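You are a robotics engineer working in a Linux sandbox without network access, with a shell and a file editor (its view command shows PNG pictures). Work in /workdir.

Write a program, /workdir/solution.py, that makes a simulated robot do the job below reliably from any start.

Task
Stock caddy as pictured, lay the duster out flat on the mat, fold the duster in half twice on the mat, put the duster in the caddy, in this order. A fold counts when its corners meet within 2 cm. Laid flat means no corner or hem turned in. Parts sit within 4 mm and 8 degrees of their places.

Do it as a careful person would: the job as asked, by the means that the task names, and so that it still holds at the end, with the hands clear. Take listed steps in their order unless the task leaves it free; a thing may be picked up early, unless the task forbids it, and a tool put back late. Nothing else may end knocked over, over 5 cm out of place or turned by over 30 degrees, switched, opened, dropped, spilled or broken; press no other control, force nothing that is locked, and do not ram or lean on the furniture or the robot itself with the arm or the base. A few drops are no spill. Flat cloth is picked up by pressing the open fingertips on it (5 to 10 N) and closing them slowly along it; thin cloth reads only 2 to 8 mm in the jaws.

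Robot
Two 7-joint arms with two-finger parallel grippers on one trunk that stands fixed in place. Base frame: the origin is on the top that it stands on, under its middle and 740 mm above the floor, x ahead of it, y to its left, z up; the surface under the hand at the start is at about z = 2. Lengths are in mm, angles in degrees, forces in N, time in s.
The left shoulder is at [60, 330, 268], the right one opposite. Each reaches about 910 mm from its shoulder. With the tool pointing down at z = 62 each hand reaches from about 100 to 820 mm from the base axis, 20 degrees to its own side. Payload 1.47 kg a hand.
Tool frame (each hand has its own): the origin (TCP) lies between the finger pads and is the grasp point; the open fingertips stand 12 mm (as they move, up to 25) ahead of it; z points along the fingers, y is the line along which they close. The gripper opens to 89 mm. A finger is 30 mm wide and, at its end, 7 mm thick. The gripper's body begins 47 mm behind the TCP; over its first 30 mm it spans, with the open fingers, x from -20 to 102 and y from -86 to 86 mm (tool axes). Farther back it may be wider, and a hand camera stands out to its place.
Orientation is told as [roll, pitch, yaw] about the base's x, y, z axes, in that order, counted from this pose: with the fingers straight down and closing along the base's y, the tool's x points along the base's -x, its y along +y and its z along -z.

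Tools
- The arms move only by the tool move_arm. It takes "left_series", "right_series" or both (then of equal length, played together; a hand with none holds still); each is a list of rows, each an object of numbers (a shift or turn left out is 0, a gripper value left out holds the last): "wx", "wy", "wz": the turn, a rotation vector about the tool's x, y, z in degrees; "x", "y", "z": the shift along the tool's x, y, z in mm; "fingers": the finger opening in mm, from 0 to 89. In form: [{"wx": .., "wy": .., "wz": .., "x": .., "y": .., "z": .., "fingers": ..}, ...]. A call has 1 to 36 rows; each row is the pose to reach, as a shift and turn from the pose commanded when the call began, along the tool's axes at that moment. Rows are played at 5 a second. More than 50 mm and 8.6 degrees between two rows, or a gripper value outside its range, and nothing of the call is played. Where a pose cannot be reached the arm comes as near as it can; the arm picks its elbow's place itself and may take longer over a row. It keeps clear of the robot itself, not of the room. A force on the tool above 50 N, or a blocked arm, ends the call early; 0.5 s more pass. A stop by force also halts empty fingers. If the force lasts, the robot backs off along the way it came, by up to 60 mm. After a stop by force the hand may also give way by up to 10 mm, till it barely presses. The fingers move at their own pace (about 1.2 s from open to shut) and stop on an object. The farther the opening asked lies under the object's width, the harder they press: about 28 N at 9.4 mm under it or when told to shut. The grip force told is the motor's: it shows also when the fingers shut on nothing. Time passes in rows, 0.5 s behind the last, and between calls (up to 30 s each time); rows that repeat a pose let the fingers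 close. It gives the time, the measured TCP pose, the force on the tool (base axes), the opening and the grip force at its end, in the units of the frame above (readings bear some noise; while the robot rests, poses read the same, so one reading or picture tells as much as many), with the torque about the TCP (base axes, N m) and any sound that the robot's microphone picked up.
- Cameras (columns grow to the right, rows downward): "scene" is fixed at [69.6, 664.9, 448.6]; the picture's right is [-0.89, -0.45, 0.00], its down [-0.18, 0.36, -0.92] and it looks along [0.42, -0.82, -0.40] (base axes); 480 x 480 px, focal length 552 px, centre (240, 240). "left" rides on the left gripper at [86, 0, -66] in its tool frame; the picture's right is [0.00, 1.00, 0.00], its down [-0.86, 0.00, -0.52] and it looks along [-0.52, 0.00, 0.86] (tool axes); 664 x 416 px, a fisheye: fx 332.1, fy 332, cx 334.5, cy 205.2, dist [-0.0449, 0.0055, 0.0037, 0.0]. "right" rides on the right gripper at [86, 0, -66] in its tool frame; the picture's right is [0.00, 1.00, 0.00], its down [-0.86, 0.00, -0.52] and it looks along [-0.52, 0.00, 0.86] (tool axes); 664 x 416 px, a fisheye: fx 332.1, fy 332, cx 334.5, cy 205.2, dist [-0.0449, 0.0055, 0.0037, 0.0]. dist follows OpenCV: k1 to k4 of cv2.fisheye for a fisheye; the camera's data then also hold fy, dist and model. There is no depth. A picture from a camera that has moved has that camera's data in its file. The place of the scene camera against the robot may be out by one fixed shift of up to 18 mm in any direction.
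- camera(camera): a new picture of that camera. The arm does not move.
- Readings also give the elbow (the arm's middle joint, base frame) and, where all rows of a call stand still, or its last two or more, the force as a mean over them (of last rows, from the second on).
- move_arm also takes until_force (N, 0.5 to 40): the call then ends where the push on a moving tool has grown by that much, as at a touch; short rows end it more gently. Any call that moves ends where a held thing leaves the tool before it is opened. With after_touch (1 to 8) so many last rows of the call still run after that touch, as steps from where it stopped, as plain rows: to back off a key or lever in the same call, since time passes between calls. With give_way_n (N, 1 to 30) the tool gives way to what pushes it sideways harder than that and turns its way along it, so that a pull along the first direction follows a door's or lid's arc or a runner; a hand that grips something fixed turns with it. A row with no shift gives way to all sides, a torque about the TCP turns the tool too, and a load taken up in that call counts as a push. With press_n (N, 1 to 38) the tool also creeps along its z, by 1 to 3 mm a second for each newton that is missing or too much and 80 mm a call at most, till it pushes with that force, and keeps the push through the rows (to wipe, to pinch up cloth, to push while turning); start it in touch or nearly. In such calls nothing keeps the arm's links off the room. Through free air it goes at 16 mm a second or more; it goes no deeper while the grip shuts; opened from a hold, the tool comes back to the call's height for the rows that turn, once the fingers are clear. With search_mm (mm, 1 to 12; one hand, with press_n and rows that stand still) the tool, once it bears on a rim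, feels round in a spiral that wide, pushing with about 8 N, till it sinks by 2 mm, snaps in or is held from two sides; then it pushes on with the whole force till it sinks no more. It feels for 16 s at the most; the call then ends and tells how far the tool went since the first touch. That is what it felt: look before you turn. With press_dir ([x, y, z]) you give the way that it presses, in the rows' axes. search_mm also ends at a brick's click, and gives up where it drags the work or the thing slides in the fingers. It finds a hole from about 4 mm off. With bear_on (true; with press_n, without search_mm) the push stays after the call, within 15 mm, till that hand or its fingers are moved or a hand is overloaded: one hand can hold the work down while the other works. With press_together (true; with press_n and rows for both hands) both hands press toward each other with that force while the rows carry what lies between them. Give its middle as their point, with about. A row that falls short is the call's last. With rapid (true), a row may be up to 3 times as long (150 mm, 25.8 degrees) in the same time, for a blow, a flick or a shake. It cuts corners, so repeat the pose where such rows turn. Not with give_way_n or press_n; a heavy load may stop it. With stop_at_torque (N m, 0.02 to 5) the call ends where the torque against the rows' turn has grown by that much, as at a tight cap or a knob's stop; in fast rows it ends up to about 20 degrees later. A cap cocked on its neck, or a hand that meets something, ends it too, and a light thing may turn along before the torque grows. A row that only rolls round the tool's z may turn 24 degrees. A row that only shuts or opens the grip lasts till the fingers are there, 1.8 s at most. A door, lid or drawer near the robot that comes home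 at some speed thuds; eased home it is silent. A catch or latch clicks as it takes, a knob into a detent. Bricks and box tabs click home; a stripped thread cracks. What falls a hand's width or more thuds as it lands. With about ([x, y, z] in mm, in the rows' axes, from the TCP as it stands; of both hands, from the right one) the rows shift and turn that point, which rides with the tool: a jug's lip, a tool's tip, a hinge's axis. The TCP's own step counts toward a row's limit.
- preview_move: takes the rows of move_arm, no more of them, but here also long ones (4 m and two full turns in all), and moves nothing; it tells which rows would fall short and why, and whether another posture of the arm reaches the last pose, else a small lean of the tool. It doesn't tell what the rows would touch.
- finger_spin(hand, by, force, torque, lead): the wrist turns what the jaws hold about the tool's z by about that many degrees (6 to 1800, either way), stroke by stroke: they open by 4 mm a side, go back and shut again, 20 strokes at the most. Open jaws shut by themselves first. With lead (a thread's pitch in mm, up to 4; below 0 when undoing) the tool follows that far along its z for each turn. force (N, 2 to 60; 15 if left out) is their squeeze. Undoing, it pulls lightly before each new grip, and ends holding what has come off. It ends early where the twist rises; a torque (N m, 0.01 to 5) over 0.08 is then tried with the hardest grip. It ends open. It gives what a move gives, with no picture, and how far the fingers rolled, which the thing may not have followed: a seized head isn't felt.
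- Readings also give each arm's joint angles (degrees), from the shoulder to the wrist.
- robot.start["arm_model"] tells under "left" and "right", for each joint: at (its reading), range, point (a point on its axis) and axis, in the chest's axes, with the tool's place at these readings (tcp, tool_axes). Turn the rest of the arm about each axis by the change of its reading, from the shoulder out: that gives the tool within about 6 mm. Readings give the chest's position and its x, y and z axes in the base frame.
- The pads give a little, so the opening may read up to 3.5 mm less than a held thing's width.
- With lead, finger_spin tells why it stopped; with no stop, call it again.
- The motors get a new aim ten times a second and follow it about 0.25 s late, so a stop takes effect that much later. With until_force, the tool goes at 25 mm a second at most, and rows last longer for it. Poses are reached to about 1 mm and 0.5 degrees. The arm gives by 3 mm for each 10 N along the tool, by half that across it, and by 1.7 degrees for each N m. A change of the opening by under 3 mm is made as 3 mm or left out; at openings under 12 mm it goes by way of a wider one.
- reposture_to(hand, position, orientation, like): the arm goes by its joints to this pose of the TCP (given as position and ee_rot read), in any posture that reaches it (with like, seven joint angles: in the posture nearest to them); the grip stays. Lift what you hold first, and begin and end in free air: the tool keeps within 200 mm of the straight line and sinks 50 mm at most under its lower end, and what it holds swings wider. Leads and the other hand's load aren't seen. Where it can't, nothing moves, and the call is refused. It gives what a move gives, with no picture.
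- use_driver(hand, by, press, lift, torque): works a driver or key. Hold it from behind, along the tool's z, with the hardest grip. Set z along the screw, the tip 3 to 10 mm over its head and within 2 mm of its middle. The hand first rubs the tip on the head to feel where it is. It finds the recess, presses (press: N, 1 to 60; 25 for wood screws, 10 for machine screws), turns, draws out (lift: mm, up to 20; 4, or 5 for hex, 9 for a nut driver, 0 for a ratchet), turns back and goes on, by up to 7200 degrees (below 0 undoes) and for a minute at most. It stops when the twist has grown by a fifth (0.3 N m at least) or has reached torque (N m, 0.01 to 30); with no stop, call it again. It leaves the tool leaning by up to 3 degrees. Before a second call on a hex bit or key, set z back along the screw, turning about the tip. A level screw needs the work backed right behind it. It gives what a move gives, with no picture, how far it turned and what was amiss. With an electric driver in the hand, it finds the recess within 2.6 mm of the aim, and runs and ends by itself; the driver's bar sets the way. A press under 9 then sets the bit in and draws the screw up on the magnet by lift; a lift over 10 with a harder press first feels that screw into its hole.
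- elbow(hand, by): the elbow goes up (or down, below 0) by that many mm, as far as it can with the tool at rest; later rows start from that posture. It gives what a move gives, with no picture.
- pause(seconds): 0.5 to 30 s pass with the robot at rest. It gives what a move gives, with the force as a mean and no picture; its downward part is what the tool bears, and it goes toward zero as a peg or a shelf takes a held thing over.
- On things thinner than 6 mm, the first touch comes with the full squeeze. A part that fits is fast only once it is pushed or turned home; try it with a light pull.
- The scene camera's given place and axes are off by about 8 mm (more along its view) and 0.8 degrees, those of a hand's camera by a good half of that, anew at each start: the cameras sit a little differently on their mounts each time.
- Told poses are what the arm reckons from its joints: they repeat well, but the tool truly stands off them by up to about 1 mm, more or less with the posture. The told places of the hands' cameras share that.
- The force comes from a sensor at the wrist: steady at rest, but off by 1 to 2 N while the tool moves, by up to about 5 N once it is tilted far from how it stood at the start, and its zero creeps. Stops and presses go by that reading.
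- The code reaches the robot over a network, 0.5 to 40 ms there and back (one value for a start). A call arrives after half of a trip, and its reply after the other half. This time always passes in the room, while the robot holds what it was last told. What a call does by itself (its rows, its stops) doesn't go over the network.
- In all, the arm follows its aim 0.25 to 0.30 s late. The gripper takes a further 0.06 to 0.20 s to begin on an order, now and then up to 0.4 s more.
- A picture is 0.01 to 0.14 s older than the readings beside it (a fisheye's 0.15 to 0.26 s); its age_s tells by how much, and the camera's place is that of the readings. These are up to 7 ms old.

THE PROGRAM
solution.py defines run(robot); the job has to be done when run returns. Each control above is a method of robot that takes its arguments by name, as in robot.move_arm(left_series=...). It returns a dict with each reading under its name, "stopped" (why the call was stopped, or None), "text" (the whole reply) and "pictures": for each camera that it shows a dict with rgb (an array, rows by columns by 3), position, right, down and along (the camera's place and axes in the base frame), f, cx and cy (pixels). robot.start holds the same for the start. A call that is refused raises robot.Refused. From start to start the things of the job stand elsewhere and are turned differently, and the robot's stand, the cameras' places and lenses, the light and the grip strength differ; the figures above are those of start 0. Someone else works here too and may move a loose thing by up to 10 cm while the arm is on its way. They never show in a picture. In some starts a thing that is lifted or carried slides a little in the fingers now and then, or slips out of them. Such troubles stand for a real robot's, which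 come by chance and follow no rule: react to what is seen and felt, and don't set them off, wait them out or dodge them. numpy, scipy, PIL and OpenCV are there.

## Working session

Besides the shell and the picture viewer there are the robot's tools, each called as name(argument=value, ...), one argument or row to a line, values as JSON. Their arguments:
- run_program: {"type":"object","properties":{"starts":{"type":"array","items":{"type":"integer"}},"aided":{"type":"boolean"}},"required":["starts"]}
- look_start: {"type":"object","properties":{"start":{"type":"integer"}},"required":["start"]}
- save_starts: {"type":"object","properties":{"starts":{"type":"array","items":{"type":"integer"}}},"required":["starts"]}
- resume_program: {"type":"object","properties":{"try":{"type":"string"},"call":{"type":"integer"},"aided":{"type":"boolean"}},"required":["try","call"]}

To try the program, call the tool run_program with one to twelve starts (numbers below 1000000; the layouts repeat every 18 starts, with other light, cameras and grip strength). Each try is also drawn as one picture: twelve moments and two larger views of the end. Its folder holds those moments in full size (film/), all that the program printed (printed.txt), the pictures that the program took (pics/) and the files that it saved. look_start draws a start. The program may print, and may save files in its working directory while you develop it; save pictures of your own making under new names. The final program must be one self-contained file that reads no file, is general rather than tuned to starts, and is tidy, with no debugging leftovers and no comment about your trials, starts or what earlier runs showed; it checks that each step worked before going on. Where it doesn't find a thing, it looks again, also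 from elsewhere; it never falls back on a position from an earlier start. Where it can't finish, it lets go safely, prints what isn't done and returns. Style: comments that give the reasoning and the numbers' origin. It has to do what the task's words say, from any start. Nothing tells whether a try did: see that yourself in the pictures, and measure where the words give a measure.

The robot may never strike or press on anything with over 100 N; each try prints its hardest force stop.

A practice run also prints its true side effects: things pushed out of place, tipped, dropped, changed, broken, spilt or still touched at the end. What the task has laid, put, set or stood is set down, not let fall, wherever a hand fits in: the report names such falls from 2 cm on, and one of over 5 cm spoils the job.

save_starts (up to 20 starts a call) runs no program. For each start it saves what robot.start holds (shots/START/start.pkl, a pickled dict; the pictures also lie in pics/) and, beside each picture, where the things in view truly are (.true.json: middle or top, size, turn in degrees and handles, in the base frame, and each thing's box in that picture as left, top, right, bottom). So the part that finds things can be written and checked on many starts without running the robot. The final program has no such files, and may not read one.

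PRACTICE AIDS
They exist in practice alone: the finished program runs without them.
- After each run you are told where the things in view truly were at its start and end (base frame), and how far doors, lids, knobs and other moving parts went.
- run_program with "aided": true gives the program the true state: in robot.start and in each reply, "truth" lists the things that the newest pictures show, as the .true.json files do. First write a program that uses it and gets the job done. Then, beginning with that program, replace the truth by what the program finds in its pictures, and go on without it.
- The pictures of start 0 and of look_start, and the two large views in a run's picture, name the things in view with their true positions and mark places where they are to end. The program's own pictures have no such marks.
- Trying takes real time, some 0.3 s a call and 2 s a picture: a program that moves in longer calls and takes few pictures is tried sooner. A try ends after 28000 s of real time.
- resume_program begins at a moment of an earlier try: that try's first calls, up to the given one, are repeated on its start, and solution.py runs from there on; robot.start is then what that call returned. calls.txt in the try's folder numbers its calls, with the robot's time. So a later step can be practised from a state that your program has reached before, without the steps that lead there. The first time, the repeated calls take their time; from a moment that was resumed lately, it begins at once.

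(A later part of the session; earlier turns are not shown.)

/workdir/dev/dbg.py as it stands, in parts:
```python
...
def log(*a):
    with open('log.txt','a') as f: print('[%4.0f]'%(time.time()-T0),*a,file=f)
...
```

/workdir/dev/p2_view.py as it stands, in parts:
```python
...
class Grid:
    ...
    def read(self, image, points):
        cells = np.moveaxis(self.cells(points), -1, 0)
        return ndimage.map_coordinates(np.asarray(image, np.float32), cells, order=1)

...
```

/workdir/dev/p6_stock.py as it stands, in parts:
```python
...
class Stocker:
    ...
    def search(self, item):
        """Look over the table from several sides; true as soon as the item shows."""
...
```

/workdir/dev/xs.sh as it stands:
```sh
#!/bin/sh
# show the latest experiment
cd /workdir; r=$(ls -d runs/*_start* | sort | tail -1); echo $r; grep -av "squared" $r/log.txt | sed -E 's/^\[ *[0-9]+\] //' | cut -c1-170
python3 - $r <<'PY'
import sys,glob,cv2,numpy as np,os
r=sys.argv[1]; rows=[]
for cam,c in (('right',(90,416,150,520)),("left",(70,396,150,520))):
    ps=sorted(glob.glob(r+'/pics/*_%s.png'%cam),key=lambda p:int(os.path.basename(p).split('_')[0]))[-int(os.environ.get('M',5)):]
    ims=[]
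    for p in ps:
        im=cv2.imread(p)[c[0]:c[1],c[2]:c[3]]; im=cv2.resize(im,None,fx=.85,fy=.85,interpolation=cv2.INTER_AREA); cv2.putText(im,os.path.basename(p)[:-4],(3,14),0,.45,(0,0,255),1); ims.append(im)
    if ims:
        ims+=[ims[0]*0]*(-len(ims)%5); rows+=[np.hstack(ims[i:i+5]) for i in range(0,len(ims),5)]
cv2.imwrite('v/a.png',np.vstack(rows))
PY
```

```bash
cd /workdir; M=5 sh dev/xs.sh
```

```text
runs/084_start11
clock 13:37:17
start t 577 [[202,-138,7],[211,-137,7],[485,-134,6],[476,-137,4]] AB 274 DC 274 AD 9 BC 10 AC 283 BD 265 top 18 0.5 open 88.9 21.6
SWING (-1, -1, 15) [{'r': ([460, -14, 27], 0)}, {'r': ([222, -5, 37], -180)}]
pinched [2.9] from [12.2] t 603 [[202,-136,7],[210,-136,7],[482,-143,6],[473,-144,4]] AB 271 DC 272 AD 8 BC 9 AC 280 BD 263 top 19 0.49 open 88.9 2.9
let go t 616 [[199,-133,3],[209,-136,2],[201,-139,8],[202,-131,9]] AB 7 DC 10 AD 10 BC 8 AC 8 BD 11 top 18 0.27 open 88.9 22.0
LOOK 0.25 t 625 [[199,-133,3],[209,-136,2],[201,-139,8],[202,-131,9]] AB 7 DC 10 AD 10 BC 8 AC 8 BD 11 top 18 0.27 open 88.9 22.0
    False [135. 133. 134. 133.] [4. 5. 5. 5.] 3.0 SSSS [270. -72.   0.] [137. 139.] [0.5, 0.7, 1.3, 1.4]
  PACK 2 [0. 2.] 0.982 [4. 5. 5. 5.] SPREAD 11 xy 10
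leeways [-1.5980100703155813, -1.4378730226200673]
STOW (-1, 88, 35, -10, 0) [{'r': ([270, -17, 26], 0)}, {'r': ([170, -119, 44], 90)}, {'r': ([277, -537, 39], 180)}]
  level r-0.1
gathered T [-0.07  0.17 -0.01] t=648.8 right [271.0, -34.9, 27.7] [-13.1, 0.1, 0.0] F [-0.7, 2.1, 6.7] open 7.6 17.5 q [63, 10, -6, 141, -9, 40, -115] 
spine drop 3.4 t 650 [[198,-133,3],[209,-136,2],[201,-140,7],[201,-132,8]] AB 6 DC 10 AD 11 BC 8 AC 9 BD 11 top 44 0.23 open 88.9 7.9
CRASH line 2406, in run
    try: drive(robot)
         ~~~~~^^^^^^^
  File "solution.py", line 2436, in drive
    s=f.stow(s); f.is_pack(s,2); log(f.in_tray(s))
  File "solution.py", line 2324, in stow
    self.carry(stations[1:20], step=10.0)
    ~~~~~~~~~~^^^^^^^^^^^^^^^^^^^^^^^^^^^
  File "solution.py", line 2433, in carry
    if len(st)==19: c0(st[:10],step); pw(a,'quarter'); a.robot.camera(camera='right'); c0(st[10:],step)
                    ~~^^^^^^^^^^^^^^
  File "solution.py", line 1639, in carry
    self.arms.go_both({h: [station[h] for station in stations] for h in stations[0]}, step=step)
    ~~~~~~~~~~~~~~~~~^^^^^^^^^^^^^^^^^^^^^^^^^^^^^^^^^^^^^^^^^^^^^^^^^^^^^^^^^^^^^^^^^^^^^^^^^^^
  File "solution.py", line 281, in go_both
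    raise Trouble(f"{' and '.join(paths)} hand did not arrive: {self.stopped or 'out of reach'}")
<run_path>.Trouble: right hand did not arrive: out of reach
```

View /workdir/v/a.png

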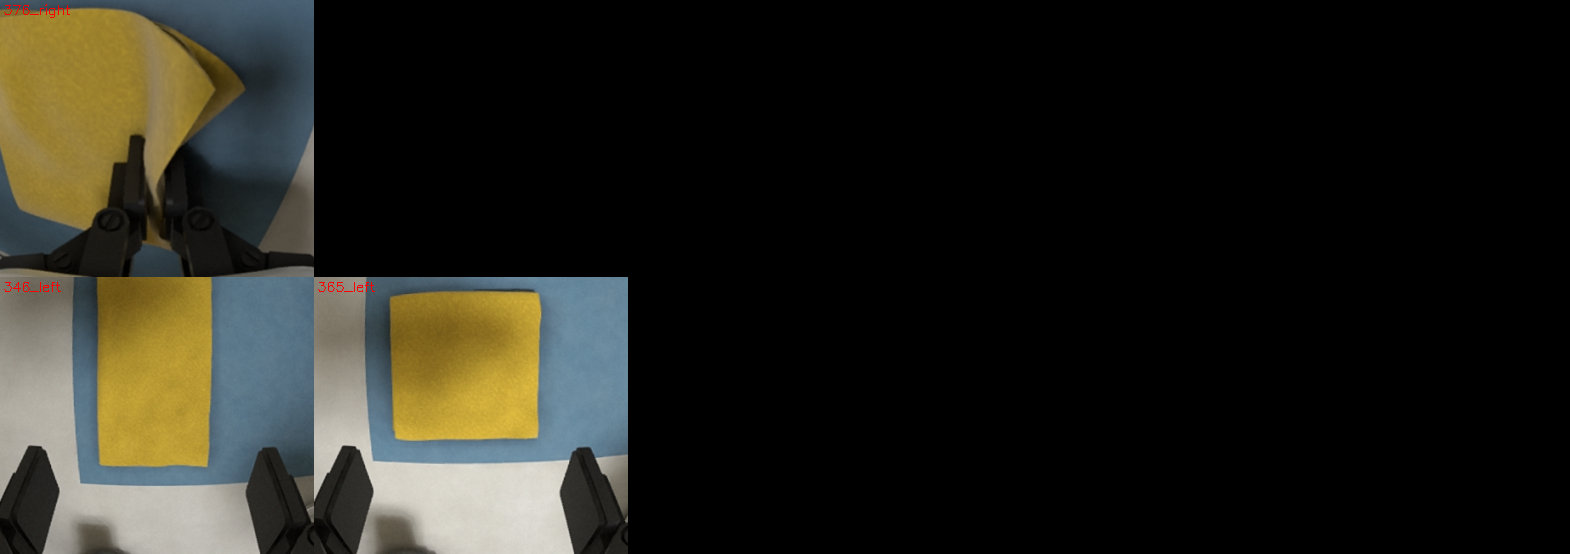

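```bash
cd /workdir; ls runs/084_start11 runs/084_start11/film; tail -4 runs/084_start11/calls.txt | cut -c1-300; python3 -c "
import cv2
im=cv2.imread('runs/084_start11/film.png'); print(im.shape); h=im.shape[0]; cv2.imwrite('v/a.png',im[int(h*.55):])"
```

```text
runs/084_start11:
calls.txt
film
film.png
log.txt
pics
printed.txt
solution.py

runs/084_start11/film:
00_575s.png
01_575s.png
02_609s.png
03_609s.png
04_609s.png
05_609s.png
06_643s.png
07_643s.png
08_643s.png
09_643s.png
10_663s.png
11_663s.png
327 648.9 s camera
328 650.1 s move_arm
329 657.8 s move_arm
330 663.0 s move_arm
(1000, 1280, 3)
```

View /workdir/v/a.png

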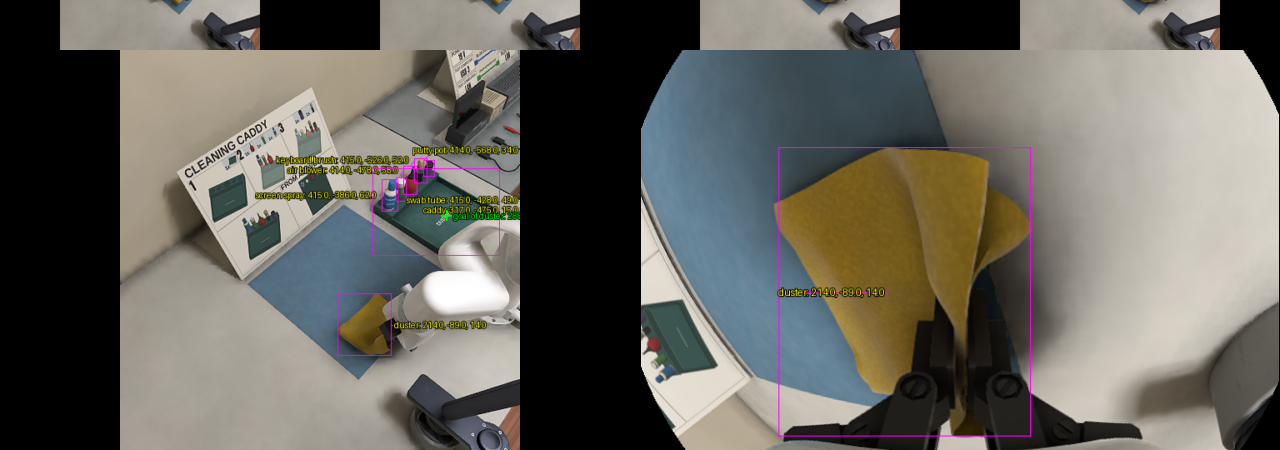

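```bash
cd /workdir; for d in runs/062_start*; do echo "== $d"; grep -a -B1 -A9 "^\[ *[0-9]*\]  *True" $d/log.txt | grep -a "LOOK\|True\|FOLD" | sed -E 's/^\[ *[0-9]+\] //; s/ top.*//; s/FOLD.*/FOLD/' | cut -c1-150 | head -12; done
```

```text
== runs/062_start1
LOOK 0.98 t 894 [[227,-391,4],[203,-121,2],[470,-88,9],[499,-352,13]] AB 275 DC 269 AD 271 BC 266 AC 388 BD 376
    True [265. 265. 266. 272.] [ 9.  4. 14.  4.] 7.3 SSSS [ 349. -239.    7.] [276. 273.] [0.3, 0.4, 1.3, 1.5]
FOLD
LOOK 0.49 t 953 [[205,-237,7],[472,-226,14],[475,-236,20],[210,-233,18]] AB 13 DC 12 AD 267 BC 265 AC 270 BD 262
FOLD
== runs/062_start11
LOOK 0.96 t 513 [[475,-288,2],[203,-259,2],[225,10,4],[495,-16,2]] AB 273 DC 270 AD 274 BC 271 AC 389 BD 380
    True [266. 264. 265. 266.] [ 4. 11.  3.  9.] 5.7 SSSS [ 351. -140.   -5.] [269. 275.] [0.4, 1.1, 1.2, 1.2]
FOLD
LOOK 0.48 t 576 [[202,-138,7],[211,-137,7],[485,-134,6],[476,-137,4]] AB 274 DC 274 AD 9 BC 10 AC 283 BD 265
FOLD
LOOK 0.95 t 1086 [[212,95,2],[482,99,1],[492,-168,2],[218,-171,2]] AB 266 DC 267 AD 270 BC 274 AC 384 BD 378
    True [261. 262. 258. 269.] [ 3. 13.  7.  5.] 8.2 SSSS [353. -36.   1.] [274. 266.] [0.2, 0.7, 1.2, 1.6]
LOOK 0.96 t 1106 [[214,-3,2],[484,-2,2],[491,-272,2],[215,-269,2]] AB 266 DC 270 AD 270 BC 276 AC 386 BD 379
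    True [265. 262. 260. 270.] [ 7. 14.  7.  8.] 8.9 SSSS [ 354. -138.    0.] [273. 273.] [0.6, 0.7, 1.2, 1.3]
FOLD
LOOK 0.48 t 1167 [[481,-134,2],[473,-136,3],[203,-137,3],[207,-136,3]] AB 274 DC 270 AD 8 BC 4 AC 278 BD 266
FOLD
== runs/062_start13
LOOK 0.98 t 1015 [[230,-74,6],[210,-343,2],[485,-368,2],[504,-97,7]] AB 275 DC 276 AD 270 BC 272 AC 389 BD 383
    True [266. 272. 264. 270.] [ 6.  6.  4. 11.] 6.9 SSSS [ 356. -222.   -4.] [275. 274.] [0.3, 0.4, 0.6, 1.0]
FOLD
LOOK 0.49 t 1074 [[480,-237,2],[211,-236,3],[204,-238,2],[476,-234,11]] AB 10 DC 7 AD 269 BC 272 AC 276 BD 265
FOLD
== runs/062_start14
LOOK 0.99 t 552 [[194,-16,2],[466,35,2],[516,-238,9],[248,-286,2]] AB 275 DC 278 AD 277 BC 272 AC 391 BD 388
    True [272. 270. 270. 269.] [3. 4. 3. 9.] 4.7 SSSS [ 357. -128.   11.] [273. 276.] [0.2, 0.3, 0.8, 0.9]
LOOK 0.98 t 578 [[195,-29,2],[461,21,2],[517,-249,9],[245,-299,2]] AB 275 DC 276 AD 271 BC 277 AC 390 BD 386
    True [273. 264. 268. 272.] [ 3. 10.  4.  6.] 7.4 SSSS [ 357. -140.   10.] [274. 276.] [0.2, 0.3, 0.8, 0.8]
FOLD
LOOK 0.49 t 638 [[487,-135,3],[479,-137,4],[202,-136,12],[210,-139,8]] AB 277 DC 277 AD 8 BC 9 AC 285 BD 269
FOLD
LOOK 0.95 t 982 [[231,-93,6],[501,-73,6],[489,194,1],[216,179,6]] AB 272 DC 267 AD 271 BC 273 AC 386 BD 380
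    True [261. 267. 269. 267.] [11.  8.  4.  2.] 9.4 SSSS [361.  52.   3.] [271. 273.] [0.3, 0.7, 0.7, 0.7]
LOOK 0.95 t 1004 [[223,-285,6],[495,-263,7],[480,3,2],[212,-13,6]] AB 272 DC 266 AD 273 BC 269 AC 386 BD 378
    True [261. 262. 268. 269.] [12.  9.  9.  3.] 11.6 SSSS [ 353. -141.    3.] [272. 275.] [0.4, 0.7, 0.7, 1.0]
FOLD
== runs/062_start15
LOOK 0.97 t 1237 [[215,-160,3],[204,111,2],[476,123,9],[481,-141,18]] AB 267 DC 272 AD 271 BC 264 AC 385 BD 375
    True [264. 266. 265. 266.] [12.  3.  7.  6.] 6.0 SSSS [346. -20.   2.] [273. 272.] [0.3, 0.4, 0.9, 1.3]
LOOK 0.97 t 1256 [[224,-280,3],[214,-10,4],[486,1,10],[490,-262,18]] AB 267 DC 272 AD 270 BC 263 AC 384 BD 374
    True [263. 268. 264. 267.] [12.  4.  7.  7.] 6.0 SSSS [ 356. -141.    2.] [273. 273.] [0.3, 0.6, 1.2, 1.2]
FOLD
LOOK 0.48 t 1320 [[207,-133,2],[480,-139,2],[477,-138,14],[213,-125,22]] AB 22 DC 12 AD 273 BC 264 AC 270 BD 268
FOLD
== runs/062_start2
LOOK 0.95 t 610 [[445,106,1],[435,-165,5],[169,-163,2],[167,109,3]] AB 278 DC 266 AD 271 BC 272 AC 385 BD 383
    True [265. 270. 266. 261.] [10.  5.  3.  5.] 11.2 SSSS [306. -28.  -0.] [274. 268.] [0.3, 0.5, 0.6, 1.6]
LOOK 0.97 t 637 [[454,-54,2],[436,-322,4],[166,-312,3],[177,-40,5]] AB 277 DC 270 AD 269 BC 272 AC 387 BD 383
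    True [262. 271. 268. 265.] [14.  6.  3.  5.] 7.8 SSSS [ 310. -185.   -3.] [274. 273.] [0.6, 0.7, 0.9, 1.3]
FOLD
LOOK 0.49 t 698 [[427,-190,8],[158,-188,5],[153,-187,4],[426,-188,4]] AB 5 DC 5 AD 269 BC 273 AC 274 BD 268
FOLD
== runs/062_start3
LOOK 0.97 t 720 [[428,-181,3],[154,-170,2],[161,98,1],[433,94,4]] AB 275 DC 268 AD 274 BC 272 AC 386 BD 384
    True [269. 266. 262. 269.] [ 5.  9. 10.  8.] 7.7 SSSS [295. -39.  -2.] [275. 274.] [0.4, 0.5, 0.9, 1.0]
LOOK 0.98 t 750 [[440,-330,3],[165,-314,2],[181,-44,2],[450,-57,6]] AB 273 DC 270 AD 275 BC 269 AC 386 BD 384
    True [269. 265. 265. 269.] [ 6. 10. 11.  6.] 7.8 SSSS [ 310. -185.   -4.] [275. 275.] [0.4, 0.7, 0.8, 1.3]
FOLD
LOOK 0.49 t 816 [[154,-169,3],[158,-167,2],[432,-164,6],[428,-168,9]] AB 274 DC 274 AD 5 BC 6 AC 278 BD 270
FOLD
== runs/062_start4
LOOK 0.97 t 439 [[481,-66,1],[214,-43,2],[230,231,5],[502,203,3]] AB 270 DC 274 AD 268 BC 273 AC 389 BD 379
    True [263. 268. 269. 261.] [ 7. 12.  3. 10.] 7.7 SSSS [356.  83.  -4.] [272. 274.] [0.3, 0.5, 0.7, 0.8]
  taut 212 + 15 of 129 tension 0.7 (0.0) True
LOOK 0.79 t 508 [[467,-158,2],[206,-144,2],[198,50,2],[471,44,1]] AB 202 DC 194 AD 261 BC 273 AC 340 BD 325
LOOK 0.97 t 1466 [[233,-84,2],[498,-106,14],[487,-376,4],[210,-351,2]] AB 268 DC 270 AD 266 BC 278 AC 387 BD 378
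    True [267. 266. 262. 271.] [5. 8. 7. 8.] 5.1 SSSS [ 358. -229.   -4.] [276. 271.] [0.5, 0.7, 0.7, 0.8]
FOLD
LOOK 0.49 t 1528 [[481,-232,9],[470,-230,24],[201,-237,6],[207,-235,2]] AB 274 DC 270 AD 19 BC 7 AC 280 BD 264
FOLD
== runs/062_start5
LOOK 0.98 t 756 [[234,-388,2],[200,-122,4],[470,-85,2],[509,-356,4]] AB 277 DC 273 AD 268 BC 274 AC 384 BD 388
    True [268. 266. 262. 272.] [4. 7. 8. 9.] 5.4 SSSS [ 353. -240.    8.] [276. 272.] [0.3, 0.4, 0.8, 1.1]
FOLD
LOOK 0.48 t 817 [[210,-235,6],[460,-221,22],[475,-233,13],[208,-237,8]] AB 3 DC 21 AD 251 BC 267 AC 265 BD 253
FOLD
LOOK 0.97 t 1526 [[230,-352,3],[236,-81,2],[512,-85,2],[501,-361,5]] AB 271 DC 276 AD 271 BC 276 AC 388 BD 386
    True [268. 270. 265. 266.] [6. 4. 9. 6.] 4.6 SSSS [ 368. -219.   -2.] [276. 272.] [0.3, 0.5, 0.7, 1.1]
FOLD
LOOK 0.48 t 1590 [[211,-236,5],[482,-236,5],[485,-237,6],[210,-238,8]] AB 4 DC 3 AD 271 BC 275 AC 274 BD 272
FOLD
== runs/062_start7
LOOK 0.98 t 809 [[473,113,6],[207,100,1],[212,-175,4],[490,-160,2]] AB 274 DC 275 AD 266 BC 278 AC 389 BD 384
    True [267. 262. 270. 272.] [ 4.  6. 14.  2.] 10.0 SSSS [342. -31.   3.] [276. 273.] [0.3, 0.3, 0.5, 0.5]
LOOK 0.97 t 829 [[484,7,7],[218,-9,2],[224,-283,4],[502,-265,2]] AB 273 DC 274 AD 267 BC 279 AC 389 BD 382
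    True [267. 260. 270. 271.] [ 7.  7. 15.  3.] 9.1 SSSS [ 354. -138.    3.] [275. 274.] [0.3, 0.4, 0.5, 0.5]
FOLD
LOOK 0.48 t 890 [[481,-134,9],[480,-133,2],[207,-106,2],[210,-134,2]] AB 271 DC 274 AD 7 BC 28 AC 276 BD 270
FOLD
LOOK 0.97 t 1367 [[435,-119,2],[166,-130,7],[156,147,1],[429,147,5]] AB 266 DC 277 AD 269 BC 273 AC 385 BD 382
    True [260. 268. 274. 266.] [11. 11.  5.  3.] 7.6 SSSS [295.  12.   2.] [272. 276.] [0.0, 0.7, 0.9, 1.2]
LOOK 0.97 t 1386 [[495,-267,2],[223,-280,8],[213,-4,3],[482,0,9]] AB 267 DC 276 AD 272 BC 269 AC 386 BD 381
    True [263. 265. 272. 269.] [ 6. 10.  7.  2.] 6.7 SSSS [ 351. -137.    2.] [271. 275.] [0.2, 0.8, 1.2, 1.7]
FOLD
== runs/062_start8
LOOK 0.98 t 1378 [[455,-353,6],[188,-366,8],[166,-91,8],[441,-80,8]] AB 273 DC 276 AD 267 BC 275 AC 390 BD 382
    True [269. 272. 271. 263.] [ 4.  4.  3. 12.] 9.1 SSSS [ 309. -222.    3.] [275. 274.] [0.5, 0.6, 0.6, 1.3]
FOLD
LOOK 0.48 t 1444 [[170,-219,4],[196,-214,2],[449,-211,3],[441,-220,7]] AB 271 DC 253 AD 27 BC 13 AC 279 BD 245
FOLD
== runs/062_start9
```

```bash
cd /workdir; cat dev/cs.py | head -40; python3 dev/cs.py runs/062_start* 2>&1 | cut -c1-900 | head -60
```

```text
# one-line-per-action summary of the cloth part of logs
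import sys,re,os
for r in sys.argv[1:]:
    L=open(f'runs/{r}/log.txt',errors='ignore').read(); L=L[L.find('STOCKED'):].split('\n'); out=[]; print('==',r)
    for i,l in enumerate(L):
        l=re.sub(r'^\[ *\d+\] ','',l)
        if l.startswith('LOOK'):
            m=re.search(r'LOOK ([\d.]+) t (\d+)',l); out.append('=%s@%s'%(m[1][1:] if m[1][0]=='0' else m[1],m[2]))
            d=re.search(r'AB (\d+) DC (\d+) AD (\d+) BC (\d+) AC (\d+) BD (\d+)',l)
            if d and i+2<len(L) and 'PACK' in L[i+2]: out[-1]+='{%s}'%','.join(x for x in d.groups() if int(x)<90)
        elif l.startswith('PAIR'): out.append('P'+re.search(r'course (-?\d+)',l)[1].replace('-90','m').replace('180','n').replace('0','f')+':'+'/'.join(x.replace(' ','') for x in re.findall(r"'([A-D\d ]*)'\)",l)))
        elif l.startswith('pinched'): out.append(re.search(r'\[.*?\]',l)[0].replace(' ',''))
        elif l.startswith('STRETCH'): out.append('S'+l[8]+('-' if 'None' in l else ''))
        elif l.startswith(('TRAIL','IRON','REHEARSE','TIMEUP','DRAW','FOLD','STOW','REDO','DONE','CRASH')): out.append(l.split()[0].replace('IRON','I'+''.join(l.split()[1:2]))+('-' if 'None' in l[:15] else ''))
        elif l.startswith('TROUBLE'): out.append('!'+l[8:38])
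        elif l.startswith('  PACK'): out.append(l[6:].replace(' ','').replace('.]',']').replace('.',',',1))
    print(' '.join(out))
Traceback (most recent call last):
  File "/workdir/dev/cs.py", line 4, in <module>
    L=open(f'runs/{r}/log.txt',errors='ignore').read(); L=L[L.find('STOCKED'):].split('\n'); out=[]; print('==',r)
      ~~~~^^^^^^^^^^^^^^^^^^^^^^^^^^^^^^^^^^^^^
FileNotFoundError: [Errno 2] No such file or directory: 'runs/runs/062_start1/log.txt'
```

```bash
cd /workdir; python3 dev/cs.py $(ls runs | grep ^062) 2>&1 | cut -c1-1100; cat dev/f2.py | head -30
```

```text
== 062_start1
=.26@240 TRAIL [2.7] =.33@276 Pf:B11/A44 [3.1,2.3] =.47@346 Pn:/ [1.7,2.1] =.45@406 Pf:B25C33/A34D41 [2.1,2.1] =.56@468 Pn:/D20 [2.3,2.1] =.63@539 Pm:A38/D23 [2.1,2.1] =.89@625 S3 =.96@659 I13 =.95@691 DRAW =.93@717 I13 =.93@735 Pm:B25/A38 [2.1,2.1] =.88@795 S3 =.96@836 I2 =.96@866 DRAW =.98@894 FOLD [2.7,2.7] =.49@953{13,12} 1[0,-1]0.983 FOLD [4.0,4.0] =.25@1010{22,18,30,21,26,23} 2[2,8]0.95 REHEARSE [9.7] =.23@1053{48,49,41,42,46,29} 2[-5,10]0.878 STOW [2.3] !the fingers missed the pack's  =.21@1090{43,50,37,44,43,30} 2[-5,-2]0.879 REDO =.22@1093 TRAIL [2.1] =.31@1127 Pn:D22/A39C45 [7.6,2.7] =.68@1198 Pf:C32/B24 [2.1,2.1] =.88@1265 S0- I12 =.91@1299 S0- Pm:D16/A31 [2.1,2.3] =.78@1360 S3 =.87@1401 I03 =.89@1445 DRAW =.90@1475 DRAW =.89@1501 I0123 TIMEUP
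== 062_start11
=.23@363 TRAIL [4.3] =.37@404 Pn:C36/D27 [2.2,4.0] =.88@464 S2 =.92@493 DRAW =.96@513 FOLD [2.9,2.9] =.48@576{9,10} 1[-3,1]0.983 FOLD [4.0,8.6] =.27@642{30,14,50,59,38,70} 2[8,28]0.859 REDO =.28@646 TRAIL [2.2] =.34@680 Pn:C41D47/D50 [2.2,4.0] =.63@756 Pm:D31/A50 [2.2,4.0] =.67@836 Pf:C33/B31 [1.4,2.5] [2.9] =.91@923 S0 =.96@964 I2 =.96@982 Pm:C41/B39 [2.2,2.5] =.88@1046 S3 =.95@1086 DRAW =.96@1106 FOLD [2.5,2.9] =.48@1167{8,4} 1[-2,-2]0.986 FOLD [4.3,4.0] =.25@1230{10,16,25,2,12,18} 2[-0,5]0.975 REHEARSE [9.7] =.26@1280{33,73,26,60,55,57} 2[4,26]0.837 STOW [2.5] !the fingers missed the pack's  =.25@1332{32,75,25,86,67,55} 2[7,40]0.743 REDO =.26@1335 TRAIL [2.2] =.27@1371 Pn:A20B40/D35 [2.5,3.6] =.36@1440 Pn:B34/ [2.5,3.6] =.45@1503 Pf:B40/A14 TIMEUP
== 062_start13
=.22@230 TRAIL [5.6] =.33@270 Pf:D28/ [1.9,1.9] =.59@357 Pn:A32/C19B31 [2.4,1.9] =.81@419 S2 =.87@454 Pm:A31/B31 [2.4,1.9] =.78@522 S3 =.83@553 I0 =.20@587 Pn:/D18 [6.7,4.5] =.28@663 Pf:C33/A37B54 [2.4,6.7] =.49@727 Pn:B28/A35 [2.4,2.4] =.86@791 S2 =.91@821 I02 =.83@852 Pm:C42/D39 [2.4,2.4] =.88@914 S3 =.95@947 DRAW =.97@974 S1 =.98@1015 FOLD [2.4,2.4] =.49@1074{10,7} 1[0,1]0.975 FOLD [3.5,4.5] =.25@1133{5,4,21,26,24,23} 2[1,3]0.97 REHEARSE [8.3] =.25@1178{8,57,25,41,42,25} 2[18,21]0.762 STOW [2.4] !the fingers missed the pack's  =.25@1219{12,83,52,52,51,41} 2[19,29]0.721 REDO =.26@1222 TRAIL [1.6] =.31@1256 Pn:/A32B38 [2.4,1.6] =.57@1323 Pf:C36/B32 [1.6,2.4] =.85@1380 S0 =.93@1413 Pm:D31/A30 TIMEUP
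== 062_start14
=.26@248 TRAIL [3.5] =.34@290 Pf:A38D48/ [3.1,2.7] =.56@358 Pn:A34D47/B31 [2.3,3.1] !left and right hand did not ar =.94@428 I13 =.93@471 DRAW =.96@493 I1 =.96@522 S1 =.99@552 DRAW =.98@578 FOLD [2.7,2.3] =.49@638{8,9} 1[-3,6]0.977 FOLD [2.0,2.7] =.33@695{83,21} 2[18,92]0.705 REDO =.34@698 TRAIL [2.0] =.23@741 Pn:B25A31/D44C59 [1.6,3.5] =.38@804 Pf:B50/ [1.2,3.5] [2.3] =.48@890 Pn:B40/A42 [2.0,1.6] =.87@953 S2 =.95@982 DRAW =.95@1004 FOLD [2.7,2.3] =.48@1059{8,2} 1[-3,-1]0.977 FOLD [2.3,2.3] =.33@1117{11,63,73} 2[36,68]0.699 REDO =.34@1121 TRAIL [2.0] =.27@1161 Pn:B39A48/C44A47B57 [1.6,4.7] =.63@1226 Pf:C30/D33 [1.6,2.3] =.87@1285 S0- I2 =.89@1305 S0- Pm:C41/D40 [2.3,2.3] =.84@1377 S3 =.94@1418 DRAW =.96@1437 FOLD [2.3,2.3] TIMEUP
== 062_start15
=.24@279 TRAIL [2.8] =.35@319 Pf:A48/ [6.8,2.5] =.32@384 Pn:D30/C33 [2.5,2.5] =.39@454 Pf:A50/D29 [2.5,2.5] =.73@515 Pm:B16/C29 [2.5,1.9] =.87@576 S3 =.92@616 I3 =.94@646 DRAW =.95@668 I3 =.95@686 Pm:D39/C36 [2.5,1.9] =.88@754 S3 =.96@794 I2 =.96@823 DRAW =.96@849 I2 =.96@876 S1 =.98@914 DRAW =.97@933 S2 =.98@961 Pm:A39/D38 [2.5,1.6] =.90@1025 S3 =.97@1054 I1 =.96@1072 DRAW =.96@1098 I1 =.95@1127 Pm:B24/A39 [1.9,2.5] =.86@1196 S3 =.97@1237 DRAW =.97@1256 FOLD [2.8,2.5] =.48@1320{22,12} 1[-1,-3]0.985 FOLD [3.7,2.8] =.27@1376{64,64,23,20,77,52} 2[20,21]0.807 REDO =.27@1380 TRAIL [7.8] !left hand did not arrive: stop =.27@1410 TRAIL [2.8] =.23@1451 Pn:D30A45/B2C32 [1.6,2.5] =.35@1521 Pn:/B11C30 [1.9,2.5] TIMEUP
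== 062_start2
=.24@270 TRAIL [5.2] =.35@317 Pn:B41/ [2.0,2.4] =.66@390 Pn:A41/B41 [2.0,2.0] =.89@454 S2 =.96@487 I3 =.94@514 Pm:D38/C35 [2.0,2.4] =.86@570 S3 =.95@610 DRAW =.97@637 FOLD [2.8,2.8] =.49@698{5,5} 1[-1,-1]0.984 FOLD [4.4,2.8] =.25@752{19,5,9,12,13,14} 2[1,3]0.978 REHEARSE [4.4] =.25@802{19,5,18,5,21,5} 2[1,3]0.97 STOW [4.0] =.26@852{13,17,36,19,31,28} 2[7,14]0.889 DONE
== 062_start3
=.24@200 TRAIL [4.0] =.37@245 Pn:B31/C8 [2.1,3.2] =.71@313 Pf:B33/A33 [2.5,1.5] [2.9] =.86@399 S0- I2 =.88@419 S0- Pm:C20/D31 [6.8,2.5] =.81@477 S3 =.86@523 I3 =.86@542 I3 =.86@560 S2- S1 =.96@597 DRAW =.94@624 Pm:A37/D36 [2.1,2.1] =.92@678 S3 =.97@720 DRAW =.98@750 FOLD [2.5,2.9] =.49@816{5,6} 1[-2,2]0.982 FOLD [4.4,4.4] =.26@878{9,34,2,36,35,8} 2[6,16]0.907 REDO =.27@882 TRAIL [0.0] [3.6] =.28@957 Pf:/ [6.1,2.1] =.41@1021 Pn:A26D46/C31B44 [1.5,2.1] [4.0] =.39@1111 Pn:A37/C30 [3.2,2.5] =.39@1177 Pn:A36/C31 [2.9,2.5] =.36@1249 Pf:/B9D34 [2.5,5.5] =.42@1316 Pf:A33/B14D29 [2.5,3.6] TIMEUP
== 062_start4
=.25@287 TRAIL [1.9] =.43@331 Pn:C36/D41 [1.9,2.4] =.84@406 S2 =.97@439 Pm:D31/A34 [1.9,2.4] =.79@508 S3 =.86@544 Pf:C21/B22 [2.4,1.9] =.76@610 S0 =.78@649 Pm:D30/A32 [1.6,1.9] =.73@722 Pf:C19/B21 [2.4,2.4] =.67@789 Pm:D30/A23 [2.4,2.4] =.78@850 S3 =.82@892 I0 =.82@918 Pf:C31/B32 [2.4,2.4] =.79@982 S0 =.89@1021 I3 =.88@1048 Pm:C42/B43 [2.4,2.4] =.76@1121 S3 =.88@1160 I12 =.87@1204 Pn:D44/A32 [0.0,2.4] [2.7] =.75@1298 Pm:C38/B39 [2.4,1.9] =.80@1369 S3 =.89@1410 DRAW =.97@1437 I1 =.97@1466 FOLD [2.7,2.7] =.49@1528{19,7} 1[-0,1]0.976 FOLD [1.9,2.7] =.28@1585{62,25,39,43} 2[24,35]0.769 REDO =.29@1588 TRAIL TIMEUP
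== 062_start5
=.23@342 TRAIL [1.9] =.43@385 Pn:C37B55/D19 [1.5,4.6] [2.7] =.77@479 S2 =.82@514 I3 =.82@540 Pm:B37/A40 [1.9,1.9] =.87@603 S3 =.95@644 I2 =.89@674 DRAW =.96@701 I2 =.97@728 DRAW =.98@756 FOLD [2.7,2.7] =.48@817{3,21} 1[-2,-2]0.986 FOLD [4.2,2.7] =.29@870{72,86,35,26,86,82} 2[22,27]0.828 REDO =.29@873 TRAIL [3.0] =.23@914 Pn:D55A59/C26B37 [3.4,2.3] =.51@981 Pf:D28/C34 [3.0,2.3] =.53@1047 Pn:A57/B25 [1.9,4.2] =.63@1115 Pf:D20/C30 [0.0,2.3] [2.3] =.85@1203 S0 =.94@1238 I3 =.95@1265 Pm:A34/B32 [2.3,2.3] =.83@1327 S3 =.92@1367 DRAW =.92@1398 DRAW =.91@1424 S0 =.94@1457 S2 =.96@1490 S3- S1 =.97@1526 FOLD [2.7,2.7] =.48@1590{4,3} 1[-1,-4]0.989 FOLD TIMEUP
== 062_start7
=.23@226 TRAIL [3.6] =.40@260 Pn:B40/C33 [2.4,7.2] =.75@331 Pm:C52/D40 [2.0,1.6] =.66@413 Pf:B30/A34 [2.0,2.4] =.88@481 S0 =.94@512 I2 =.93@530 DRAW =.94@549 I2 =.93@567 Pm:B39/A38 [2.4,2.0] !there is no room to lay the du =.40@652 Pn:D32C36/B30 [2.4,2.0] =.60@711 Pm:C29/B31 [2.4,2.4] =.81@768 S3 =.98@809 DRAW =.97@829 FOLD [2.8,2.4] =.48@890{7,28} 1[-1,-3]0.977 FOLD [3.6,7.6] =.26@948{13,27,7,30,31,8} 2[2,8]0.951 REHEARSE [10.0] =.24@998{30,61,32,57,77,42} 2[8,11]0.832 STOW [2.8] !the fingers missed the pack's  =.23@1044{28,59,31,46,67,43} 2[2,10]0.835 REDO =.23@1047 TRAIL [3.2] =.22@1089 Pn:D58/C22D27A31 [1.6,7.6] !left and right hand did not ar =.26@1163 TRAIL [2.8] =.32@1204 Pf:C30B55/ [2.4,2.0] =.56@1272 Pn:C30/A25D27 [2.4,2.0] =.89@1333 S2 =.97@1367 DRAW =.97@1386 FOLD [2.4,2.4] TIMEUP
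== 062_start8
=.22@296 TRAIL [4.4] =.23@339 Pf:D30/C33 [3.1,4.4] =.33@407 Pn:A25/B12C32 [3.7,2.4] =.37@475 Pf:B23D33/ [2.4,4.8] =.36@539 Pf:B22D32/ [3.1,4.4] =.36@608 Pf:B20D34/ [4.1,6.1] =.39@676 Pf:/B27D38 [2.4,4.8] =.50@742 Pn:A56/ [4.4,3.7] =.43@807 Pf:B21D31/C41 [2.0,4.8] =.68@868 Pm:A32/D35 [2.4,2.4] =.89@941 S3 =.95@982 I2 =.95@1010 DRAW =.95@1039 S1 =.47@1079 Pf:B39/D50 [2.0,1.7] !the duster slipped out =.37@1146 Pn:C20A29/D39 [7.1,2.4] =.74@1218 Pm:A38/D39 [2.4,2.0] =.80@1279 S3 =.90@1313 DRAW =.95@1340 S1 =.98@1378 FOLD [2.7,2.7] =.48@1444{27,13} 1[-1,0]0.975 FOLD TIMEUP
== 062_start9
=.25@228 TRAIL [2.3] =.43@274 Pn:B59/A26C32 [5.6,5.9] !the duster slipped out =.41@356 TRAIL [3.3] =.50@404 Pn:/B33 [6.3,2.0] =.62@473 Pn:D14/ [5.6,5.6] =.72@539 Pf:C29/B30 [2.3,1.7] =.91@604 S0 =.96@640 I2 =.94@658 Pf:C33/B30 [2.3,6.3] !left and right hand did not ar =.93@710 I2 =.93@730 Pn:D34/A33 [2.3,2.0] =.79@793 S2- Pf:C32/B30 [2.3,2.3] =.87@864 S0 =.96@896 I2 =.77@915 Pf:C33/B30 [2.3,2.3] =.93@978 S0 =.98@1012 I2 =.72@1032 Pf:C32/B31 [2.3,1.7] =.89@1092 S0 =.97@1128 I2 =.59@1147 Pn:D36/A34 [5.3,0.7] [2.0] =.69@1235 Pn:D33/A40 [1.7,2.3] =.73@1296 Pm:D31/A22 [0.0,2.3] [2.6] TIMEUP
# the second folds in logs
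import sys,re
for r in sys.argv[1:]:
    L=[re.sub(r'^\[ *\d+\] ','',l) for l in open(f'runs/{r}/log.txt',errors='ignore').read().split('\n')]
    for i,l in enumerate(L):
        if l.startswith('FOLD') and ', 90, ' in l[:50]:
            print('==',r[4:],l[5:8],re.sub(r'[ \']','',l[l.find('[{'):l.find('}, {')]))
            j=i-1
            while not L[j].startswith('LOOK'): j-=1
            for m in [L[j]]+L[i+1:]:
                if m.startswith(('LOOK','pinched','hung')):
                    print('  ',m.split(' t ')[0].replace(' ','')[-10:],re.search(r'\[\[.*\]\]',m)[0],m.split('open')[1] if not m.startswith('LOOK') else '')
                    if m.startswith('LOOK') and m is not L[j]: break
```

```bash
cd /workdir; cat > dev/f3.py <<'EOF'
# near-flat looks: truth by quad corner, verdict, next action
import sys,re,numpy as np
for r in sys.argv[1:]:
    L=[re.sub(r'^\[ *\d+\] ','',l) for l in open(f'runs/{r}/log.txt',errors='ignore').read().split('\n')]; print('==',r)
    for i,l in enumerate(L):
        m=re.match(r'LOOK ([\d.]+) t (\d+) (\[\[.*\]\])',l)
        if m and float(m[1])>0.905:
            o=np.array(eval(m[3])); c=o[:,:2].mean(0); o=o[np.argsort((np.degrees(np.arctan2(*(o[:,:2]-c).T[::-1]))+90)%360)]
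            h=np.linalg.norm(np.roll(o,-1,0)-o,axis=1).round().astype(int)
            v=re.sub(r' +',' ',L[i+1].replace('.','').replace('[ ','[')) if 0 else L[i+1]
            g=re.findall(r'\[([^\]]*)\]',v); sh=re.search(r'[S.]{4}',v[v.find(']',v.find(']')+1)+5:])
            nxt=next((x.split()[0]+(x.split()[1] if x.startswith(('IRON','STRETCH')) else '') for x in L[i+1:] if x.startswith(('IRON','STRETCH','DRAW','PAIR','FOLD','TRAIL')) and 'None' not in x[:15]),'')
            print(m[2].rjust(4),m[1][1:],'T',*h,'z',*o[:,2],'|',v.split()[0][0],'b',*g[1].replace('.','').split(),sh and sh[0],'sz',*g[3].replace('.','').split(),'>',nxt)
EOF
python3 dev/f3.py $(ls runs | grep ^062)
```

```text
== 062_start1
 659 .96 T 262 245 258 263 z 2 14 8 2 | F b 4 28 9 16 S.S. sz 274 274 > IRON13
 691 .95 T 267 251 256 261 z 2 19 8 2 | F b 4 23 5 17 SSS. sz 272 272 > DRAW
 717 .93 T 269 238 255 262 z 2 21 9 2 | F b 8 28 12 23 SSS. sz 272 277 > IRON13
 735 .93 T 268 239 255 262 z 2 20 9 2 | F b 8 29 9 21 SSS. sz 272 276 > PAIR
 836 .96 T 260 257 260 274 z 12 9 1 4 | F b 14 5 23 3 SS.S sz 276 271 > IRON2
 866 .96 T 260 259 260 274 z 12 9 1 4 | F b 13 4 20 3 SS.S sz 275 271 > DRAW
 894 .98 T 266 269 271 275 z 13 9 2 4 | T b 9 4 14 4 SSSS sz 276 273 > FOLD
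1299 .91 T 253 244 256 258 z 8 2 1 1 | F b 20 7 22 9 SS.S sz 260 270 > PAIR
== 062_start11
 493 .92 T 272 274 269 246 z 2 1 1 2 | F b 7 12 5 15 SSSS sz 270 274 > DRAW
 513 .96 T 273 271 270 274 z 2 2 4 2 | T b 4 11 3 9 SSSS sz 269 275 > FOLD
 923 .91 T 271 246 258 260 z 1 1 1 2 | F b 7 16 24 5 SSSS sz 260 275 > STRETCH0
 964 .96 T 278 265 260 269 z 1 1 1 1 | F b 5 4 24 7 SSSS sz 271 274 > IRON2
 982 .96 T 278 269 268 271 z 1 1 1 1 | F b 3 5 16 5 SSSS sz 268 275 > PAIR
1086 .95 T 267 270 266 274 z 2 1 2 2 | T b 3 13 7 5 SSSS sz 274 266 > DRAW
1106 .96 T 270 270 266 276 z 2 2 2 2 | T b 7 14 7 8 SSSS sz 273 273 > FOLD
== 062_start13
 821 .91 T 266 252 240 263 z 1 1 1 6 | F b 22 6 56 4 SS.S sz 267 277 > IRON02
 947 .95 T 267 265 257 276 z 2 14 5 2 | F b 4 13 9 14 SSSS sz 276 269 > DRAW
 974 .97 T 264 262 261 278 z 2 23 7 2 | F b 6 17 6 16 SSSS sz 274 275 > STRETCH1
1015 .98 T 272 275 270 276 z 2 7 6 2 | T b 6 6 4 11 SSSS sz 275 274 > FOLD
1413 .93 T 267 264 263 273 z 4 9 1 1 | F b 6 8 15 12 SSSS sz 269 270 > PAIR
== 062_start14
 428 .94 T 249 214 266 267 z 9 1 1 2 | F b 3 48 7 15 S.S. sz 269 275 > IRON13
 471 .93 T 245 226 257 273 z 9 1 1 2 | F b 3 44 11 16 S.SS sz 270 275 > DRAW
 493 .96 T 276 255 271 276 z 10 2 2 2 | F b 5 21 12 8 SSSS sz 274 277 > IRON1
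 522 .96 T 274 259 271 276 z 10 2 2 2 | F b 5 19 9 7 SSSS sz 274 276 > STRETCH1
 552 .99 T 278 277 275 272 z 9 2 2 2 | T b 3 4 3 9 SSSS sz 273 276 > DRAW
 578 .98 T 276 271 275 277 z 9 2 2 2 | T b 3 10 4 6 SSSS sz 274 276 > FOLD
 982 .95 T 267 273 272 271 z 6 1 6 6 | T b 11 8 4 2 SSSS sz 271 273 > DRAW
1004 .95 T 266 269 272 273 z 7 2 6 6 | T b 12 9 9 3 SSSS sz 272 275 > FOLD
1418 .94 T 266 263 269 260 z 16 1 7 2 | F b 11 17 3 7 SSSS sz 273 267 > DRAW
1437 .96 T 271 263 267 268 z 16 2 9 2 | T b 10 14 4 11 SSSS sz 271 274 > FOLD
== 062_start15
 616 .92 T 273 272 238 253 z 9 4 4 12 | F b 2 9 3 46 SSS. sz 271 275 > IRON3
 646 .94 T 273 272 254 262 z 9 4 4 19 | F b 2 8 3 29 SSS. sz 271 275 > DRAW
 668 .95 T 273 272 254 263 z 10 6 5 19 | F b 2 7 3 26 SSS. sz 272 274 > IRON3
 686 .95 T 273 272 255 262 z 10 6 5 19 | F b 2 7 3 27 SSS. sz 271 274 > PAIR
 794 .96 T 272 260 258 274 z 3 2 18 8 | F b 6 3 23 3 SS.S sz 274 269 > IRON2
 823 .96 T 272 261 261 274 z 3 2 18 8 | F b 6 3 21 3 SS.S sz 274 270 > DRAW
 849 .96 T 272 258 263 275 z 4 4 19 8 | F b 8 4 20 4 SS.S sz 274 273 > IRON2
 876 .96 T 272 257 262 275 z 4 4 19 9 | F b 7 3 22 5 SSSS sz 274 272 > STRETCH1
 914 .98 T 276 267 262 273 z 4 3 19 9 | F b 7 3 18 3 SSSS sz 274 274 > DRAW
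 933 .97 T 273 262 263 276 z 4 4 19 8 | F b 7 3 20 5 SSSS sz 274 273 > STRETCH2
 961 .98 T 275 262 260 276 z 4 3 12 8 | F b 8 3 20 3 SS.S sz 278 273 > PAIR
1054 .97 T 252 255 271 276 z 6 8 9 4 | F b 5 27 3 5 S.SS sz 276 271 > IRON1
1072 .96 T 258 261 271 276 z 6 17 9 4 | F b 5 21 3 5 S.SS sz 276 271 > DRAW
1098 .96 T 261 258 268 276 z 6 19 10 4 | F b 6 22 3 8 S.SS sz 275 272 > IRON1
1127 .95 T 259 258 268 276 z 6 19 10 4 | F b 6 25 3 8 S.SS sz 276 272 > PAIR
1237 .97 T 264 272 271 267 z 18 9 2 3 | T b 12 3 7 6 SSSS sz 273 272 > DRAW
1256 .97 T 263 272 270 267 z 18 10 4 3 | T b 12 4 7 7 SSSS sz 273 273 > FOLD
== 062_start2
 487 .96 T 264 272 273 267 z 2 5 1 1 | F b 8 14 5 13 SSS. sz 272 275 > IRON3
 514 .94 T 254 271 276 266 z 1 5 1 4 | F b 13 10 5 6 SSSS sz 268 273 > PAIR
 610 .95 T 271 278 272 266 z 5 1 3 2 | T b 10 5 3 5 SSSS sz 274 268 > DRAW
 637 .97 T 269 277 272 270 z 4 2 5 3 | T b 14 6 3 5 SSSS sz 274 273 > FOLD
== 062_start3
 597 .96 T 271 276 237 262 z 2 1 4 2 | F b 6 4 3 27 SSSS sz 276 268 > DRAW
 624 .94 T 272 274 205 248 z 2 2 6 12 | F b 7 4 6 54 SSS. sz 274 273 > PAIR
 678 .92 T 252 273 262 268 z 8 4 1 2 | F b 10 9 10 6 SSSS sz 272 261 > STRETCH3
 720 .97 T 275 272 268 274 z 3 4 1 2 | T b 5 9 10 8 SSSS sz 275 274 > DRAW
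 750 .98 T 273 269 270 275 z 3 6 2 2 | T b 6 10 11 6 SSSS sz 275 275 > FOLD
== 062_start4
 439 .97 T 270 273 274 268 z 1 3 5 2 | T b 7 12 3 10 SSSS sz 272 274 > PAIR
1437 .97 T 264 257 268 278 z 4 22 2 2 | F b 5 22 8 8 S.SS sz 276 272 > IRON1
1466 .97 T 270 266 268 278 z 4 14 2 2 | T b 5 8 7 8 SSSS sz 276 271 > FOLD
== 062_start5
 644 .95 T 270 243 228 276 z 4 1 1 2 | F b 4 5 47 6 SS.S sz 276 269 > IRON2
 701 .96 T 269 238 241 275 z 3 2 2 2 | F b 10 9 36 10 SS.S sz 274 274 > IRON2
 728 .97 T 270 256 249 275 z 4 1 2 2 | F b 6 11 30 9 SS.S sz 276 273 > DRAW
 756 .98 T 274 273 268 277 z 4 2 4 2 | T b 4 7 8 9 SSSS sz 276 272 > FOLD
1238 .94 T 262 260 261 256 z 1 1 4 1 | F b 6 14 9 23 SSSS sz 269 272 > IRON3
1265 .95 T 262 260 266 269 z 1 1 4 2 | F b 6 14 10 10 SSSS sz 269 272 > PAIR
1367 .92 T 272 264 262 262 z 4 1 1 4 | F b 10 6 14 8 SSSS sz 273 268 > DRAW
1398 .92 T 273 264 261 258 z 5 1 1 3 | F b 11 5 15 9 SSSS sz 273 268 > DRAW
1424 .91 T 270 257 260 258 z 4 2 2 2 | F b 11 6 17 9 SSSS sz 266 268 > STRETCH0
1457 .94 T 275 266 260 268 z 5 2 2 3 | F b 6 4 18 8 SSSS sz 275 269 > STRETCH2
1490 .96 T 274 274 272 271 z 5 2 2 3 | F b 8 4 9 8 SSSS sz 276 272 > STRETCH1
1526 .97 T 276 276 271 271 z 5 2 2 3 | T b 6 4 9 6 SSSS sz 276 272 > FOLD
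== 062_start7
 512 .94 T 276 215 260 266 z 2 1 1 2 | F b 4 7 42 10 SSSS sz 270 277 > IRON2
 530 .93 T 276 214 263 268 z 2 1 1 2 | F b 4 5 35 10 SSSS sz 266 276 > DRAW
 549 .94 T 275 219 260 271 z 2 2 2 2 | F b 4 10 33 8 SSSS sz 268 277 > IRON2
 567 .93 T 275 217 256 271 z 2 2 2 2 | F b 4 12 37 8 SS.S sz 268 276 > PAIR
 809 .98 T 274 266 275 278 z 2 6 1 4 | T b 4 6 14 2 SSSS sz 276 273 > DRAW
 829 .97 T 273 267 274 279 z 2 7 2 4 | T b 7 7 15 3 SSSS sz 275 274 > FOLD
1367 .97 T 266 273 277 269 z 2 5 1 7 | T b 11 11 5 3 SSSS sz 272 276 > DRAW
1386 .97 T 267 269 276 272 z 2 9 3 8 | T b 6 10 7 2 SSSS sz 271 275 > FOLD
== 062_start8
 982 .95 T 273 263 266 274 z 2 1 1 2 | F b 4 6 25 3 SSSS sz 273 271 > IRON2
1010 .95 T 273 264 272 274 z 2 1 3 2 | F b 4 6 19 3 SSSS sz 273 271 > DRAW
1039 .95 T 268 262 273 275 z 2 6 5 2 | F b 10 4 19 7 SSSS sz 273 275 > STRETCH1
1340 .95 T 272 259 263 269 z 6 10 22 8 | F b 6 10 10 13 SSSS sz 273 274 > STRETCH1
1378 .98 T 273 275 276 267 z 6 8 8 8 | T b 4 4 3 12 SSSS sz 275 274 > FOLD
== 062_start9
 604 .91 T 272 232 238 266 z 4 1 1 1 | F b 7 12 38 10 SS.S sz 262 274 > STRETCH0
 640 .96 T 276 251 242 273 z 3 1 1 1 | F b 5 5 32 11 SS.S sz 270 275 > IRON2
 658 .94 T 275 242 232 271 z 3 1 1 1 | F b 5 8 40 10 SS.S sz 269 275 > PAIR
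 710 .93 T 272 244 238 264 z 3 1 1 1 | F b 9 8 34 8 SS.S sz 266 272 > IRON2
 730 .93 T 273 238 230 262 z 4 1 1 1 | F b 11 8 48 10 SS.S sz 266 272 > PAIR
 896 .96 T 274 264 257 270 z 5 1 1 1 | F b 4 6 37 7 SS.S sz 271 276 > IRON2
 978 .93 T 267 258 268 251 z 1 1 2 1 | F b 22 9 19 9 .SSS sz 264 274 > STRETCH0
1012 .98 T 274 265 271 273 z 4 1 3 1 | F b 5 6 16 9 SS.S sz 272 276 > IRON2
1128 .97 T 275 258 269 271 z 1 1 1 1 | F b 8 10 21 10 SS.S sz 271 276 > IRON2
```

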